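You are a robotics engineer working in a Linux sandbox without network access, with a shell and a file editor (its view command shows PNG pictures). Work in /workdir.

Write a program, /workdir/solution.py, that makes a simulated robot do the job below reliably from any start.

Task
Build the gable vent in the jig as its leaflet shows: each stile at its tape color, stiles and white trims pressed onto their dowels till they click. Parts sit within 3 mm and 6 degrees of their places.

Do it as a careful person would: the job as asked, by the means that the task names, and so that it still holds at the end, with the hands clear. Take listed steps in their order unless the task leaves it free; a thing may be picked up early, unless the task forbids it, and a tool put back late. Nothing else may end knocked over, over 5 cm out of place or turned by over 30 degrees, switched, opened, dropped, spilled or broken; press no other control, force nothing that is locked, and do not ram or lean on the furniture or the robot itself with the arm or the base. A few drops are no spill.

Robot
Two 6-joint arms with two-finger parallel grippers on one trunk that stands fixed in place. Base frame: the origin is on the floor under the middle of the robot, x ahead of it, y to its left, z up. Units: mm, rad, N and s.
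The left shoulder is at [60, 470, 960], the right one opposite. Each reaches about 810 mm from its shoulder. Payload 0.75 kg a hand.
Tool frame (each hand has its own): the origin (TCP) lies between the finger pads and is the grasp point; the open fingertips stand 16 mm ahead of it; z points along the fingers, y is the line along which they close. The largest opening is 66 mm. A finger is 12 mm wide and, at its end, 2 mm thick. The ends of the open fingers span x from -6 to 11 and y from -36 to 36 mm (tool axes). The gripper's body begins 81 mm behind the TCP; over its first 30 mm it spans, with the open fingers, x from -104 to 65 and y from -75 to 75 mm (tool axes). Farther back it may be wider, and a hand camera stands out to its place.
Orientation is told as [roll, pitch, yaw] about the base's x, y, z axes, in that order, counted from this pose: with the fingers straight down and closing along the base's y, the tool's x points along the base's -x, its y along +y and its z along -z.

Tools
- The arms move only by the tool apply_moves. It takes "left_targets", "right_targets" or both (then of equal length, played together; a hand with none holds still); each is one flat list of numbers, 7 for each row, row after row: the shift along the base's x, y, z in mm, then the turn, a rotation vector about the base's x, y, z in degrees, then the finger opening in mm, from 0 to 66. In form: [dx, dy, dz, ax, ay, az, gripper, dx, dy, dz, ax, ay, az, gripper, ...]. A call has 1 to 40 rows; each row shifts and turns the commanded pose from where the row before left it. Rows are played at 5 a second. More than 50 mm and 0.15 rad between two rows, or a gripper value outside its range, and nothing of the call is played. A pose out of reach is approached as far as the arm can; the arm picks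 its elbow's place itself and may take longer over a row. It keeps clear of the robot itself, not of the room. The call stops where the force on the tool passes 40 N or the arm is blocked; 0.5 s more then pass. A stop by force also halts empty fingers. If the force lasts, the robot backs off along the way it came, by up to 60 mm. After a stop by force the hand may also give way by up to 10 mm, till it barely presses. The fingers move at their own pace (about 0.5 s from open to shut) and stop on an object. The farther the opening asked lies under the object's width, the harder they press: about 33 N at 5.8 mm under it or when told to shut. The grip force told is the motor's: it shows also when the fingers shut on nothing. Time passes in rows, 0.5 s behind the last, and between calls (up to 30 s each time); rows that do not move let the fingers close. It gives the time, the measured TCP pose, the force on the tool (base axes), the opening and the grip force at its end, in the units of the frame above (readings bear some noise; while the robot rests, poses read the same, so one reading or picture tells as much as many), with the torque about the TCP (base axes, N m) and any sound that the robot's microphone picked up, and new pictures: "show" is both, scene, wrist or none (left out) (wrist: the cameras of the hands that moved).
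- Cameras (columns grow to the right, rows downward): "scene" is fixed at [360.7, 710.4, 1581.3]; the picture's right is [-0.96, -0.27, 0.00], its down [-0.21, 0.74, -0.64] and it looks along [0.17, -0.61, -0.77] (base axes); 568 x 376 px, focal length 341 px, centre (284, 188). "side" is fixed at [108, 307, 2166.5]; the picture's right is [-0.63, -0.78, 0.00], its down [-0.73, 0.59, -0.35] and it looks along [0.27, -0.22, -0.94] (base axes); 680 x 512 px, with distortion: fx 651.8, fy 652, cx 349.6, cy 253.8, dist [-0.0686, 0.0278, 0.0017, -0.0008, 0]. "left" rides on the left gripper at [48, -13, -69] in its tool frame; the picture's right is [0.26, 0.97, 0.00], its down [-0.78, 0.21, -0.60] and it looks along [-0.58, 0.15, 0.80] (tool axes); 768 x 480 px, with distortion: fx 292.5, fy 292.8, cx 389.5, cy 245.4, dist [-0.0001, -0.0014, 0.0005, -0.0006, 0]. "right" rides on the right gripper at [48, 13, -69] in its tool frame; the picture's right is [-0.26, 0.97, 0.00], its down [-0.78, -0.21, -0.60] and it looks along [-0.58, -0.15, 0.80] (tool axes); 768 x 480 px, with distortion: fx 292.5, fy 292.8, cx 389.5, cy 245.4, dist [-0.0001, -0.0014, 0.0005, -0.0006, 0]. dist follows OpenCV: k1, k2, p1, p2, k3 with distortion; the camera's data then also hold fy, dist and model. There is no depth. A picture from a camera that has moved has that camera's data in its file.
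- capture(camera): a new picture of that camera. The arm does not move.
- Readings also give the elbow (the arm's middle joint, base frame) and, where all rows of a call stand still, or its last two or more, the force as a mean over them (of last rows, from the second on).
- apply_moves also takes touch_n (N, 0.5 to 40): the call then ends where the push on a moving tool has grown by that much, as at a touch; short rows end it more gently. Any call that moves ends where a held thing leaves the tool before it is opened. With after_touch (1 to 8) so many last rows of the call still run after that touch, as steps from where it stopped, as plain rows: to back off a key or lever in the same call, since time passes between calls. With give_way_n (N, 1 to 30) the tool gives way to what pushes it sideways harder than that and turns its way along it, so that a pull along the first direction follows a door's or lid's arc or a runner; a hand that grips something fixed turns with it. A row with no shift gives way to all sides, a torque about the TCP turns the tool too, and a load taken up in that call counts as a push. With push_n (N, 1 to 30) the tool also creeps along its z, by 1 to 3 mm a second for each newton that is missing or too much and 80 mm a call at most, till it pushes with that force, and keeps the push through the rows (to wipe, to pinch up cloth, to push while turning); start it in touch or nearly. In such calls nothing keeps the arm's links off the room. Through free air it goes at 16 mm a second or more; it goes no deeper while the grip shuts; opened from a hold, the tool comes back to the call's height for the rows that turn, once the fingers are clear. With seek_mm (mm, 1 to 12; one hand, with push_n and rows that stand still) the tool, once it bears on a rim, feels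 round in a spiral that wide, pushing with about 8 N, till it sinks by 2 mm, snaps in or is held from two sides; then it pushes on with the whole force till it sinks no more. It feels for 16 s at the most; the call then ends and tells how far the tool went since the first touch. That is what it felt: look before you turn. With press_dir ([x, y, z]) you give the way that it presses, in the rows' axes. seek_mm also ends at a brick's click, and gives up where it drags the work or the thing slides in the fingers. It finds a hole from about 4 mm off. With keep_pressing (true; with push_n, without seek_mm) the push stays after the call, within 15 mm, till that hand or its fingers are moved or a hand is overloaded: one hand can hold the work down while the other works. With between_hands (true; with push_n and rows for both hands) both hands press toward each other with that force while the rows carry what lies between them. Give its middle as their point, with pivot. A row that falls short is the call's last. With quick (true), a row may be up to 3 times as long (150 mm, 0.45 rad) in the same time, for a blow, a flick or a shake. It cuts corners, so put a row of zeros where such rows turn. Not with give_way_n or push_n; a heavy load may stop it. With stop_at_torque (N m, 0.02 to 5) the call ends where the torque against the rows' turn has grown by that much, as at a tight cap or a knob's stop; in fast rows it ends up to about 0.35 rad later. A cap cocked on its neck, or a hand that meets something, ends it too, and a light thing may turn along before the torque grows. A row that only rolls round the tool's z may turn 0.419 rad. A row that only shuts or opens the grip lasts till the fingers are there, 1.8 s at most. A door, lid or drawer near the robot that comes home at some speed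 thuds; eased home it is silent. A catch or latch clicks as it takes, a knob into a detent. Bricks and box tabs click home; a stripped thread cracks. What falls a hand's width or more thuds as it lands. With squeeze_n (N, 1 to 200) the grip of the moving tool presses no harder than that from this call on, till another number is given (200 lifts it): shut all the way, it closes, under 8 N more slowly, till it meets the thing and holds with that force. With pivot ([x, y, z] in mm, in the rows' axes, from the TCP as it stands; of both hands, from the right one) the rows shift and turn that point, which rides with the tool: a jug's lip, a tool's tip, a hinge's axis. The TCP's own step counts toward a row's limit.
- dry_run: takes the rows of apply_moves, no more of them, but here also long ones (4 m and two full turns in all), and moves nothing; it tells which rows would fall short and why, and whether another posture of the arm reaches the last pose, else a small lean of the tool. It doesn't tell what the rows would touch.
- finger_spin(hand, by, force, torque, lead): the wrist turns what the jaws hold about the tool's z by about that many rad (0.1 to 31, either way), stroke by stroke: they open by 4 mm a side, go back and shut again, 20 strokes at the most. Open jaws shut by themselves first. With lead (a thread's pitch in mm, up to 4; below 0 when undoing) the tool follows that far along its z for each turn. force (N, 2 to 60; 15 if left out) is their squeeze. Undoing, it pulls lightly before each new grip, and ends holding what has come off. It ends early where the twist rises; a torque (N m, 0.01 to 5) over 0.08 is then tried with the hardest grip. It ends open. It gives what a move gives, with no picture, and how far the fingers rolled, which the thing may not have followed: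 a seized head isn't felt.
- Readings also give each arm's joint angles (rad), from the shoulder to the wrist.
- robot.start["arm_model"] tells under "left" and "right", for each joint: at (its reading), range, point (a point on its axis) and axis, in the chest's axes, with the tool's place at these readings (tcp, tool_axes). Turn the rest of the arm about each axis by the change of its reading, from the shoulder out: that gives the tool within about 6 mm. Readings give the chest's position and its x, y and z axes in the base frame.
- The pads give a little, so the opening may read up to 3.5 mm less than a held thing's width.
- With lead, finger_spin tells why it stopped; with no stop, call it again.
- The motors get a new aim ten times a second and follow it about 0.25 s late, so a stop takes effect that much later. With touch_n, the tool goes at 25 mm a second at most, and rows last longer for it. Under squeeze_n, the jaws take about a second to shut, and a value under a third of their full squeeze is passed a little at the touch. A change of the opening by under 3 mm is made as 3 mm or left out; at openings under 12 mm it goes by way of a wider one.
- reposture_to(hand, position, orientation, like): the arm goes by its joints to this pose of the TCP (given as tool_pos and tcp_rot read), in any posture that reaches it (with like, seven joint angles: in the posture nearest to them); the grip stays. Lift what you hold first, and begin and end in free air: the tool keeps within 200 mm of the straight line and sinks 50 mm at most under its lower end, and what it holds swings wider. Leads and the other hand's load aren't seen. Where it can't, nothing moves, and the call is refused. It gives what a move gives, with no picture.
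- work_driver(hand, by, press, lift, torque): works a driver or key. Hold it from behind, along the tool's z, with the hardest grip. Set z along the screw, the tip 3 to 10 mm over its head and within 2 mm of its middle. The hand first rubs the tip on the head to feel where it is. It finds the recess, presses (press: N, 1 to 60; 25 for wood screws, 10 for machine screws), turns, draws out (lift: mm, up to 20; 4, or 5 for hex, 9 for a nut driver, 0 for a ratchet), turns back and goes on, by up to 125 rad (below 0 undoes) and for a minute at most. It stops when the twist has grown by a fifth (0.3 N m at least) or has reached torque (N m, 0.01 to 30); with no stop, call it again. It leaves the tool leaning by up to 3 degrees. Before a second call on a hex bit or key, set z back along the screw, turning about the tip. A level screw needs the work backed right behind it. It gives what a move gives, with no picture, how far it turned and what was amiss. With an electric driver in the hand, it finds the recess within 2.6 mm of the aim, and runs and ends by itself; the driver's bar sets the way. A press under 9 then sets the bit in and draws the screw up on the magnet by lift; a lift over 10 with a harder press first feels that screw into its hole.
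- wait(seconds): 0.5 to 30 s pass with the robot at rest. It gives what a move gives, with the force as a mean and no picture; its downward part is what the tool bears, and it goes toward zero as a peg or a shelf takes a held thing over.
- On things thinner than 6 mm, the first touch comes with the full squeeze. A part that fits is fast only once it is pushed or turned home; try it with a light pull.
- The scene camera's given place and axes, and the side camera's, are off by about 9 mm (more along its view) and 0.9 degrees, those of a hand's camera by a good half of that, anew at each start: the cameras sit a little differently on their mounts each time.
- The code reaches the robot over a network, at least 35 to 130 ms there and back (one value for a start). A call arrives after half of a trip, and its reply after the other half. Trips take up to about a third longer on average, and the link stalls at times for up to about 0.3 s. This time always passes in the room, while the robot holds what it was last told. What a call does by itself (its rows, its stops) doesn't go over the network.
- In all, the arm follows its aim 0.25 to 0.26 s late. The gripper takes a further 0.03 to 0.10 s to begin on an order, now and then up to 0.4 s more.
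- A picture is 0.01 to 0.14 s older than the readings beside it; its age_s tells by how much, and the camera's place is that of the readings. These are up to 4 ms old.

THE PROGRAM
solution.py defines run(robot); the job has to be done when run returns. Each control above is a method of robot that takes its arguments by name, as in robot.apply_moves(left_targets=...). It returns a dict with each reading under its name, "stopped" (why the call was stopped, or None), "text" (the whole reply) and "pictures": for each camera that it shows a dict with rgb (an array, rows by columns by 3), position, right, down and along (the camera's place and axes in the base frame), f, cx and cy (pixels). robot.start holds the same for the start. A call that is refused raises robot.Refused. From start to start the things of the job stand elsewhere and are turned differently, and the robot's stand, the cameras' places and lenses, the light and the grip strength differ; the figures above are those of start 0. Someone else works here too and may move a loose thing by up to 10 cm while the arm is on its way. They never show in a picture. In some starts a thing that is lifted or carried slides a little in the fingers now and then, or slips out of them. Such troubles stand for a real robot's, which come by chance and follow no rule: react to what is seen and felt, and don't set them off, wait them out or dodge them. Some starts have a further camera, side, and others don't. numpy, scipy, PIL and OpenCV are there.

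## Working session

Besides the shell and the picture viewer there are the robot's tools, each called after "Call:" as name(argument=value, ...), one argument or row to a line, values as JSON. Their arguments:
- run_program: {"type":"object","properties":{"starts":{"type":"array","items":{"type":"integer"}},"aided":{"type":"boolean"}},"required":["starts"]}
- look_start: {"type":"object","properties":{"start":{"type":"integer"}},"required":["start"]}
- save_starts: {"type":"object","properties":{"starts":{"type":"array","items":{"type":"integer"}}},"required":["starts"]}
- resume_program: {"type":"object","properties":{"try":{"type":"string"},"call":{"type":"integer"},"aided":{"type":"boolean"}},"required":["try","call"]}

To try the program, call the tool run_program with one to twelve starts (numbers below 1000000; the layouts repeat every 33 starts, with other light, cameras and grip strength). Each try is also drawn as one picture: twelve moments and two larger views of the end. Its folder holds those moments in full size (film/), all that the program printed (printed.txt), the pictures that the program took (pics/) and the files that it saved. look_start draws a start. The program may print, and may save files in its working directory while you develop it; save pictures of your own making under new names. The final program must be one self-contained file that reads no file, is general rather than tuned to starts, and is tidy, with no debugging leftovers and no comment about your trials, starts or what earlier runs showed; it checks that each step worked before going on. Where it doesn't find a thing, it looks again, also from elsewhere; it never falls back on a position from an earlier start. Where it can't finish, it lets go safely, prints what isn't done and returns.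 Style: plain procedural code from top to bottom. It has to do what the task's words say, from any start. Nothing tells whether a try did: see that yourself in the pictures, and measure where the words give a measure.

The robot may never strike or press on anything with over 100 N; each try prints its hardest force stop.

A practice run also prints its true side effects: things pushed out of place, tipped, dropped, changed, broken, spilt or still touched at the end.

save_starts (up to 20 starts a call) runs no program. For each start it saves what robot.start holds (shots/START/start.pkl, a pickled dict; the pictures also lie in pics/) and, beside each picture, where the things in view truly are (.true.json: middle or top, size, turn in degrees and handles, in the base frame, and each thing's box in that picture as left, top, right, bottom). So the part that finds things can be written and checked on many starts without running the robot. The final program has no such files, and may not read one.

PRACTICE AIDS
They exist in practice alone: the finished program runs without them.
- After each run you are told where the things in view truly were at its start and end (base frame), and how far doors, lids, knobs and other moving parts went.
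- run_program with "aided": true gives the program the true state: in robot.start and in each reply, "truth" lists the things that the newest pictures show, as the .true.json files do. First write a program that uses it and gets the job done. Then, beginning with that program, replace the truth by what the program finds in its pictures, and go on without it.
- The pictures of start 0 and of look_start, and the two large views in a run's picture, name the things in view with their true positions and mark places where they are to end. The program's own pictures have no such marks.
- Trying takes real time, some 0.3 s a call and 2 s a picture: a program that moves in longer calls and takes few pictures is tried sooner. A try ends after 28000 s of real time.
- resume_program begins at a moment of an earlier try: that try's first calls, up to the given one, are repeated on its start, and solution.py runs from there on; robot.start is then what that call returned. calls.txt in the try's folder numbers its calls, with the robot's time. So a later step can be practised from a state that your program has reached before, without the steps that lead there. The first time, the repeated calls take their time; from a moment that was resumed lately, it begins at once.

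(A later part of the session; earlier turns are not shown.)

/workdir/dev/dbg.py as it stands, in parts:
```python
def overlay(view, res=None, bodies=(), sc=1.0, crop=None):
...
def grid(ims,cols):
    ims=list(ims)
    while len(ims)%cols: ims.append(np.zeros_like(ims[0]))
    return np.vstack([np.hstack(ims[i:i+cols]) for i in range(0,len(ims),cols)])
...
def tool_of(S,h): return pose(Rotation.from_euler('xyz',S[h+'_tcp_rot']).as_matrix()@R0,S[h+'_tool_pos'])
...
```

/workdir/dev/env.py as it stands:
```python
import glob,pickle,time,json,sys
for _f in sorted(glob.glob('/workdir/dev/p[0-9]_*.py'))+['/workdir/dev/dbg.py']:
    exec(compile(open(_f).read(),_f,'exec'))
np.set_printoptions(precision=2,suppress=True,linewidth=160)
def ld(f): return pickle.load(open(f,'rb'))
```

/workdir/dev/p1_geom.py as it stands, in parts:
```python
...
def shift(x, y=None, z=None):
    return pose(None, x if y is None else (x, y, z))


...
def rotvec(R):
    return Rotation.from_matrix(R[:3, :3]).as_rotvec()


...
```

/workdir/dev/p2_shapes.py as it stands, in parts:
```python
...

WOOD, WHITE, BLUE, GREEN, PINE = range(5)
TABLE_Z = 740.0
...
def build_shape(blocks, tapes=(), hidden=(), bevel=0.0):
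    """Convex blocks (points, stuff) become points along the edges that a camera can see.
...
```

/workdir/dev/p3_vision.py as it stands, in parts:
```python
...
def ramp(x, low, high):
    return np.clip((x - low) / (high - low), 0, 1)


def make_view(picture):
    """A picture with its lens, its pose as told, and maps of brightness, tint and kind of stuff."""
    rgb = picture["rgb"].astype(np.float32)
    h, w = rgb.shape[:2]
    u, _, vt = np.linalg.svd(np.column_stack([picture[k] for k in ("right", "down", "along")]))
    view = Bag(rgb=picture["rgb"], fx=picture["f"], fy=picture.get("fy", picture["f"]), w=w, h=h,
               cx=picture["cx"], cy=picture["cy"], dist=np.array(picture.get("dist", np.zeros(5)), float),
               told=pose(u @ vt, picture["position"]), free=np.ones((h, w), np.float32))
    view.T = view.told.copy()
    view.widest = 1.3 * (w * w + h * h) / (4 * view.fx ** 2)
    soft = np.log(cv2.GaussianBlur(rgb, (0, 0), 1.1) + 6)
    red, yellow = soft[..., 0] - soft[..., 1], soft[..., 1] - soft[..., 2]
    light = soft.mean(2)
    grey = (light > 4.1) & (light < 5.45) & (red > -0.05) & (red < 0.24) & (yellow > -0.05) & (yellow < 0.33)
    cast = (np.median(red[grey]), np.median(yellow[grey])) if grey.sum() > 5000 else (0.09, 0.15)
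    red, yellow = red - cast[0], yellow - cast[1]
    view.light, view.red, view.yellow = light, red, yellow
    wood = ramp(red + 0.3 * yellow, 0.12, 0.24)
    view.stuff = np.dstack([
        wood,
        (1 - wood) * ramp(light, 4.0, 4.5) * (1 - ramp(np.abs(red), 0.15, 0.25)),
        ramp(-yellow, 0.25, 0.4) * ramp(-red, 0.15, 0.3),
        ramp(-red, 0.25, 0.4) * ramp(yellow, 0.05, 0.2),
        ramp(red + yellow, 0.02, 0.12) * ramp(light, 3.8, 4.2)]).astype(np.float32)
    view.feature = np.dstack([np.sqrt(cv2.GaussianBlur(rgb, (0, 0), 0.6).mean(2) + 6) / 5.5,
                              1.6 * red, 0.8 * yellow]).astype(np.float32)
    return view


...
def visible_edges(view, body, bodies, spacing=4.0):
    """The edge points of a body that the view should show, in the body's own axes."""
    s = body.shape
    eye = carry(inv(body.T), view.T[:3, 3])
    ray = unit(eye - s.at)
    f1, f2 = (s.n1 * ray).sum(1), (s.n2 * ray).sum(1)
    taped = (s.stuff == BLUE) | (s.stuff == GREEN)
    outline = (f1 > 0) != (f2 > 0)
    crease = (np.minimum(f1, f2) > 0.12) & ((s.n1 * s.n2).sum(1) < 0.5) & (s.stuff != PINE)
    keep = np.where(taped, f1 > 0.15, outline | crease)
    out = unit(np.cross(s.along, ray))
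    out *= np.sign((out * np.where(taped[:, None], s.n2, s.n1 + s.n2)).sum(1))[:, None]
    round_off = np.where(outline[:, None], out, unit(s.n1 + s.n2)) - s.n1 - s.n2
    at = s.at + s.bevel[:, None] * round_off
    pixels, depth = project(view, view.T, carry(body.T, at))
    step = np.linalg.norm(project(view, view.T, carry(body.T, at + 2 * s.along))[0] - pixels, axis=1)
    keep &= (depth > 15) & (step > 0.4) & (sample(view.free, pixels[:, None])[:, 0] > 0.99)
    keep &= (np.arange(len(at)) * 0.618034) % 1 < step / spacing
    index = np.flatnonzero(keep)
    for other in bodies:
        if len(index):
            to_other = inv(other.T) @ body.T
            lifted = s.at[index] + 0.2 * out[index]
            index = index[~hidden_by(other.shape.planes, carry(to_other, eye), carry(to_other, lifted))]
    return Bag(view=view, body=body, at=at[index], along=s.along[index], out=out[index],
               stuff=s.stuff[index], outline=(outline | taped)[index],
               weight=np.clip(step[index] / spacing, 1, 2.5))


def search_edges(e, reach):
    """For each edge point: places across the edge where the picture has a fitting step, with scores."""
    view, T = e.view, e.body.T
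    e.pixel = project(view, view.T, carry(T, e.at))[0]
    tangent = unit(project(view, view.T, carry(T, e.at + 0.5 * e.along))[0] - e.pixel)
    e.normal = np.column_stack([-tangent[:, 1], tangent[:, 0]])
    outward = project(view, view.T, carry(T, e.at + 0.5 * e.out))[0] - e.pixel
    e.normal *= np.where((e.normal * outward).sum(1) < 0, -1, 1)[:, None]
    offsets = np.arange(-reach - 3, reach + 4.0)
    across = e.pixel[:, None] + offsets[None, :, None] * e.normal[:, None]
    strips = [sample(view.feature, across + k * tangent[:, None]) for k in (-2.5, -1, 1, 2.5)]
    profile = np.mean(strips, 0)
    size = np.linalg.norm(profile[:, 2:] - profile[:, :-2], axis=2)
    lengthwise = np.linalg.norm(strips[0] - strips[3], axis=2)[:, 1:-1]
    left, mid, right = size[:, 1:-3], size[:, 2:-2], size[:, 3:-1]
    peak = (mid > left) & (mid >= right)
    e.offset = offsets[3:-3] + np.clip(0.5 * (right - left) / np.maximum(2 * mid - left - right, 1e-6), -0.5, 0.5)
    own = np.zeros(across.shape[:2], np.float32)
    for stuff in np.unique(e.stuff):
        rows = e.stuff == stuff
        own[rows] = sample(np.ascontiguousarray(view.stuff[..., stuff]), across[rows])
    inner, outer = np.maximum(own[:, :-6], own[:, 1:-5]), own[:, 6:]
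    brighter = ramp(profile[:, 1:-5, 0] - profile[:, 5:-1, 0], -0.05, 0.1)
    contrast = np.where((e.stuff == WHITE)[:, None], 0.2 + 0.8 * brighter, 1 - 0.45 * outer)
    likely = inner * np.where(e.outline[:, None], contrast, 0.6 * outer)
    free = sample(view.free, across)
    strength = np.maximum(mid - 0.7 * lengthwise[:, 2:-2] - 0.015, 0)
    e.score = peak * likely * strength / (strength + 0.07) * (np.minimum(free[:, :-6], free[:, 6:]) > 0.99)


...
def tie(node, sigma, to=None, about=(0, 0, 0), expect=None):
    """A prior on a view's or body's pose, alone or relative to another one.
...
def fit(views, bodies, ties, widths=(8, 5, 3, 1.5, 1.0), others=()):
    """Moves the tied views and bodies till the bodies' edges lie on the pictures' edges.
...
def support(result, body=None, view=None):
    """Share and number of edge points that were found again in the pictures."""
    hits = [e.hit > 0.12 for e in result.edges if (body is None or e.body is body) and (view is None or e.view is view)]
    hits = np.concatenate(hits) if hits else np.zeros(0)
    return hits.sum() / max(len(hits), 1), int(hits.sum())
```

View /workdir/tmp/a.png

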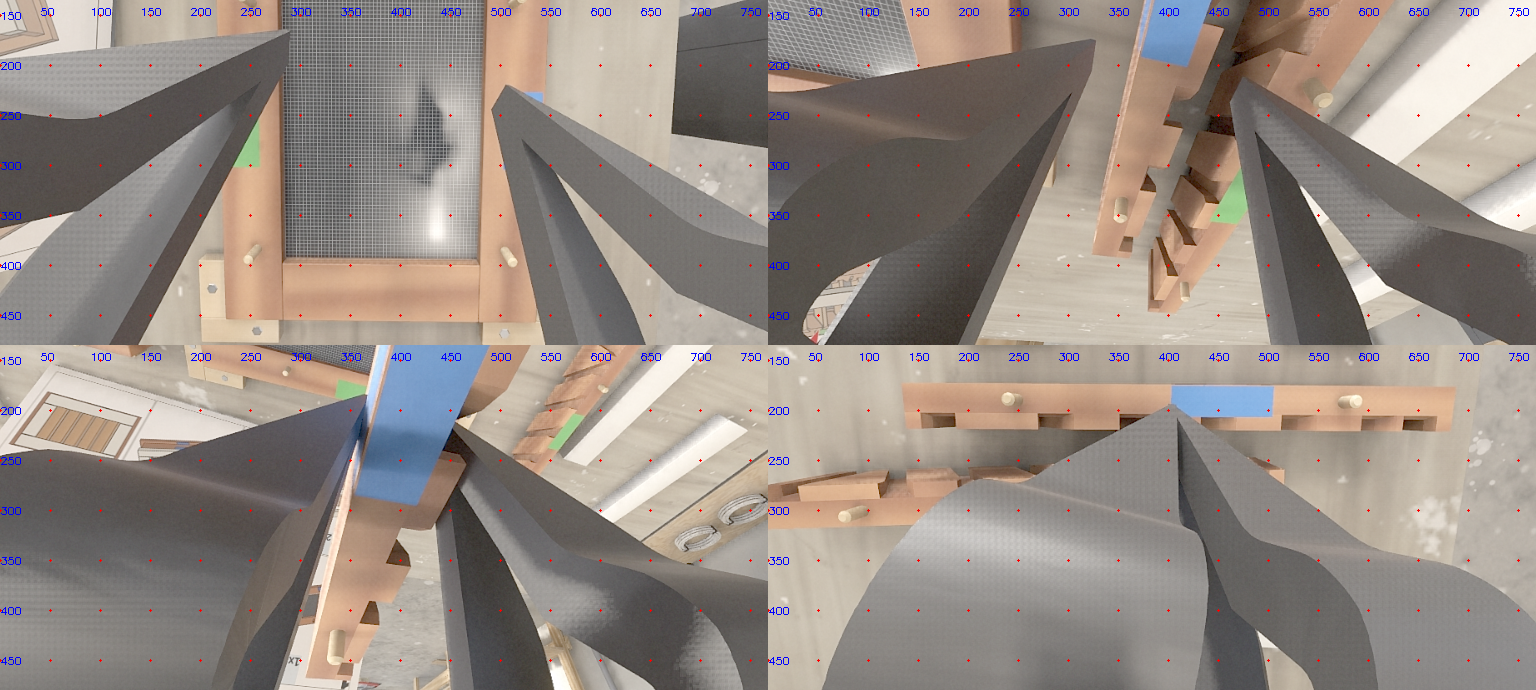

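```bash
cd /workdir; python3 - <<'EOF'
s=open('dev/p2_shapes.py').read()
s=s.replace("WOOD, WHITE, BLUE, GREEN, PINE = range(5)","WOOD, WHITE, BLUE, GREEN, PINE, DARK = range(6)")
open('dev/p2_shapes.py','w').write(s)
s=open('dev/p3_vision.py').read()
s=s.replace("""ramp(light, 3.8, 4.2)]).astype""","""ramp(light, 3.8, 4.2),
        (1 - wood) * (1 - ramp(light, 4.5, 4.9))]).astype""")
s=s.replace("""    contrast = np.where((e.stuff == WHITE)[:, None], 0.2 + 0.8 * brighter, 1 - 0.45 * outer)
""","""    darker = ramp(profile[:, 5:-1, 0] - profile[:, 1:-5, 0], 0.05, 0.4)
    contrast = np.select([e.stuff[:, None] == WHITE, e.stuff[:, None] == DARK],
                         [0.2 + 0.8 * brighter, darker], 1 - 0.45 * outer)
""")
s=s.replace("& (s.stuff != PINE)\n","& (s.stuff < PINE)\n")
open('dev/p3_vision.py','w').write(s)
EOF
cat > tmp/t8.py <<'EOF'
exec(open('dev/env.py').read())
from scipy.optimize import minimize
def fingers(g,a,b,tipx=6,tipy=2,c=0,zb=-15):
    bl=[]
    k=(16-zb)/56
    for s in(-1,1):
        P=[(x*tipx,s*(g/2+y),16) for x in(-1,1) for y in(0,tipy)]+[(x*(tipx+k*(a-tipx)),s*(g/2+y),zb) for x in(-1,1) for y in(c*k,tipy+k*(b-tipy))]
        bl.append((np.array(P,float),DARK))
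    sh=build_shape(bl); keep=sh.at[:,2]>zb+0.1
    for f in('at','along','n1','n2','stuff','bevel'): setattr(sh,f,getattr(sh,f)[keep])
    return sh
sets=[]
for s in (2,12,16):
  for h in('left','right'):
    D=[ld(f'runs/007_start{s}/{h}{i:02d}.pkl') for i in (2,9,14,20)]
    V=[make_view(d['pic']) for d in D]; X=inv(tool_of(D[0]['S'],h))@V[0].told
    for v in V: v.T=np.eye(4)
    sets.append((V,X,66,f'{s}{h}'))
def run(a,b,tx,ty,show=False):
    tot=0; ims=[]; rs=[]; sh=fingers(66,a,b,tx,ty)
    for V,X,g,n in sets:
        body=Bag(shape=sh,T=inv(X))
        r=fit(V,[body],[tie(body,(10,0.8))],widths=(20,12,6,3,1.5,1)); tot+=r.total; rs.append(r)
        if show: print(n,support(r),(inv(body.T)[:3,3]-X[:3,3]),np.degrees(rotvec(inv(body.T)@inv(X)))); ims.append(overlay(V[0],r,crop=(100,120,700,400)))
    if show: cv2.imwrite('tmp/a.png',grid(ims,2))
    return tot
best=None
for a in (18,21,24,27):
    print(a,[int(run(a,b,6,2)) for b in (16,20,24,28)])
EOF
python3 tmp/t8.py
```

```text
18 [1776, 1903, 1905, 1862]
21 [1554, 1578, 1589, 1642]
24 [1390, 1019, 913, 799]
27 [686, 551, 549, 538]
```

```bash
cd /workdir; python3 - <<'EOF'
s=open('tmp/t8.py').read()
s=s[:s.index('best=None')]+'''
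r=minimize(lambda x:-run(*x),[17,22,6,2],method='Nelder-Mead',options=dict(maxfev=70,initial_simplex=np.array([17,22,6,2])+np.vstack([np.zeros(4),np.diag([-2,3,-1,1])])))
print(r.x,r.fun); run(*r.x,show=True)
'''
open('tmp/t8.py','w').write(s)
EOF
python3 tmp/t8.py
```

```text
[18.67 33.49  8.47  3.64] -2335.583204598649
2left (np.float64(0.7676470588235295), 261) [-15.83   3.65  24.69] [ 1.6  -0.58  0.06]
2right (np.float64(0.7102272727272727), 250) [-8.22 -5.41 12.  ] [-0.99 -0.31 -1.04]
12left (np.float64(0.7443181818181818), 262) [-7.28 -0.63 22.57] [ 1.6  -1.24  1.17]
12right (np.float64(0.6931818181818182), 244) [ 2.16 -1.62 15.66] [-0.31 -0.59 -0.79]
16left (np.float64(0.7585227272727273), 267) [-10.97   1.72  19.67] [ 1.23 -0.89  0.52]
16right (np.float64(0.7215909090909091), 254) [-1.61 -3.93 10.83] [-1.2  -0.86 -0.33]
```

View /workdir/tmp/a.png

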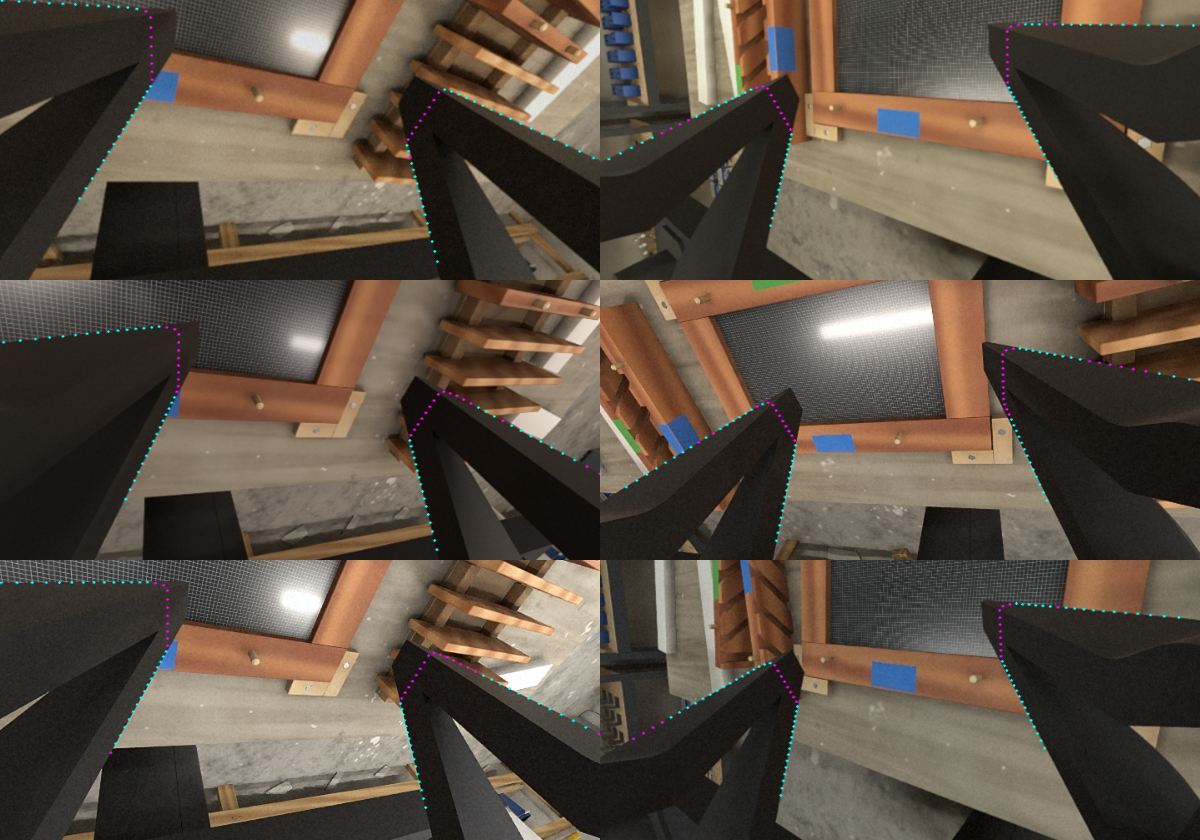

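```bash
cd /workdir; python3 - <<'EOF'
s=open('tmp/t8.py').read()
s=s[:s.index('def run(')]+'''
def run(a,b,tx,ty,c,show=False):
    tot=0; ims=[]; rs=[]; sh=fingers(66,a,b,tx,ty,c,zb=-12)
    tip=sh.at[:,2]>15.9
    for f in('at','along','n1','n2','stuff','bevel'): setattr(sh,f,np.concatenate([getattr(sh,f)]+[getattr(sh,f)[tip]]*3))
    for V,X,g,n in sets:
        body=Bag(shape=sh,T=inv(X)); best=None
        for dz in (-5,5):
            body=Bag(shape=sh,T=inv(X)); t=tie(body,(6,0.5)); body.T=shift(0,0,dz)@body.T
            r=fit(V,[body],[t],widths=(16,10,6,3,1.5,1)); r.b=body
            if best is None or r.total>best.total: best=r
        r=best; body=r.b
        tot+=np.mean(np.concatenate([e.hit for e in r.edges]))-0.005*r.strain
        if show: print(n,support(r),(inv(body.T)[:3,3]-X[:3,3]),np.degrees(rotvec(inv(body.T)@inv(X)))); ims+=[overlay(V[0],r,sc=2,crop=(200,130,340,270)),overlay(V[0],r,sc=2,crop=(430,130,570,270))]
    if show: cv2.imwrite('tmp/a.png',grid(ims,4))
    return tot
x0=np.array([17,22,4.5,1.5,0])
r=minimize(lambda x:-run(*x),x0,method='Nelder-Mead',options=dict(maxfev=150,initial_simplex=x0+np.vstack([np.zeros(5),np.diag([-2,3,.5,.7,-1.5])])))
print(r.x,r.fun); run(*r.x,show=True)
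'''
open('tmp/t8.py','w').write(s)
EOF
python3 tmp/t8.py
```

```text
[17.33 22.6   5.03  2.14  1.82] -3.7364503117232664
2left (np.float64(0.8655660377358491), 367) [-15.31   2.19  10.39] [ 0.99 -0.66 -0.33]
2right (np.float64(0.9268867924528302), 393) [-7.46 -3.73 -3.7 ] [-0.37 -0.19 -0.56]
12left (np.float64(0.9127358490566038), 387) [-7.08 -2.62  7.07] [ 1.04 -0.6   0.47]
12right (np.float64(0.9882075471698113), 419) [ 2.85 -0.99 -1.96] [-0.8   0.46 -0.59]
16left (np.float64(0.9150943396226415), 388) [-10.54   0.16   4.54] [ 0.65 -0.61  0.04]
16right (np.float64(0.9669811320754716), 410) [-1.12 -2.66 -6.03] [-1.01 -0.15  0.06]
```

View /workdir/tmp/a.png

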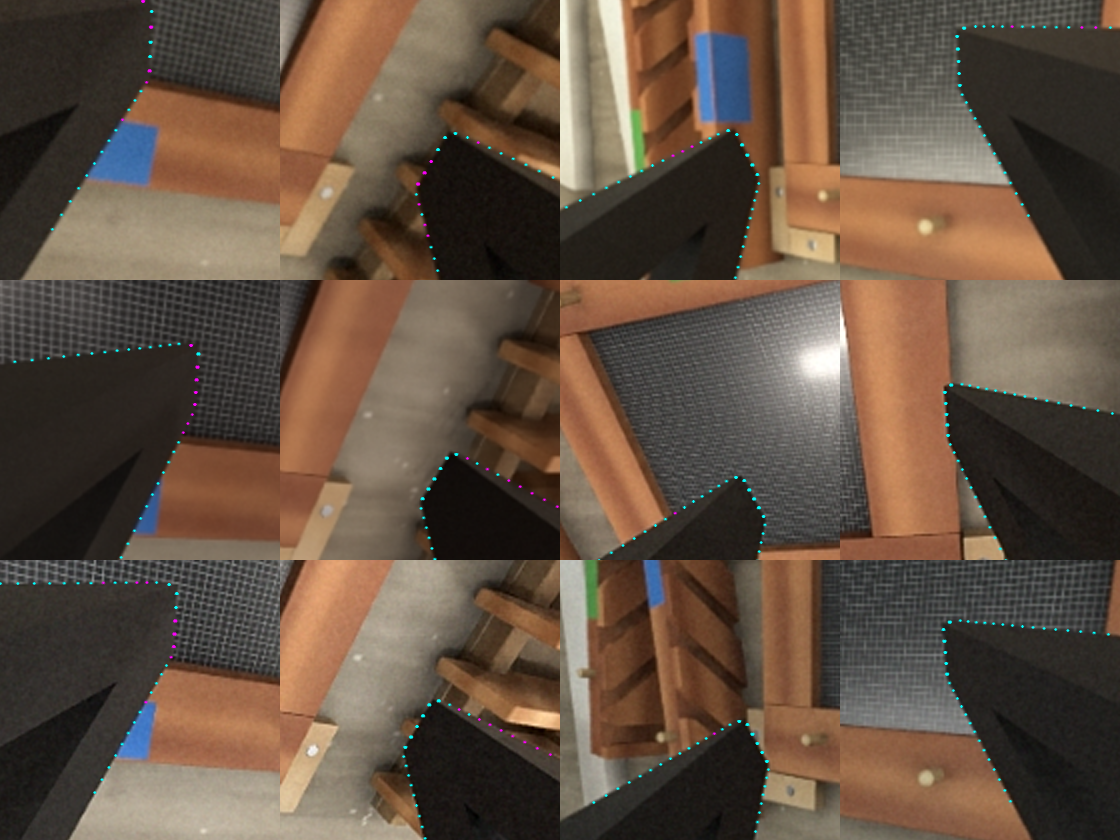

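```bash
cd /workdir; ls; ls dev runs; wc -l dev/*.py
```

```text
dev
pics
runs
shots
solution.py
start0
tmp
dev:
dbg.py
env.py
exp1.py
exp2.py
exp3.py
exp4.py
exp5.py
explib.py
kin.py
meas.py
mont.py
p1_geom.py
p2_shapes.py
p3_vision.py

runs:
002_start1
004_start0
005_start7
006_start7
007_start12
007_start16
007_start2
008_start12
008_start2
   48 dev/dbg.py
    5 dev/env.py
   23 dev/exp1.py
   28 dev/exp2.py
   46 dev/exp3.py
   23 dev/exp4.py
   36 dev/exp5.py
   65 dev/explib.py
   26 dev/kin.py
   22 dev/meas.py
    9 dev/mont.py
   65 dev/p1_geom.py
  128 dev/p2_shapes.py
  210 dev/p3_vision.py
  734 total
```

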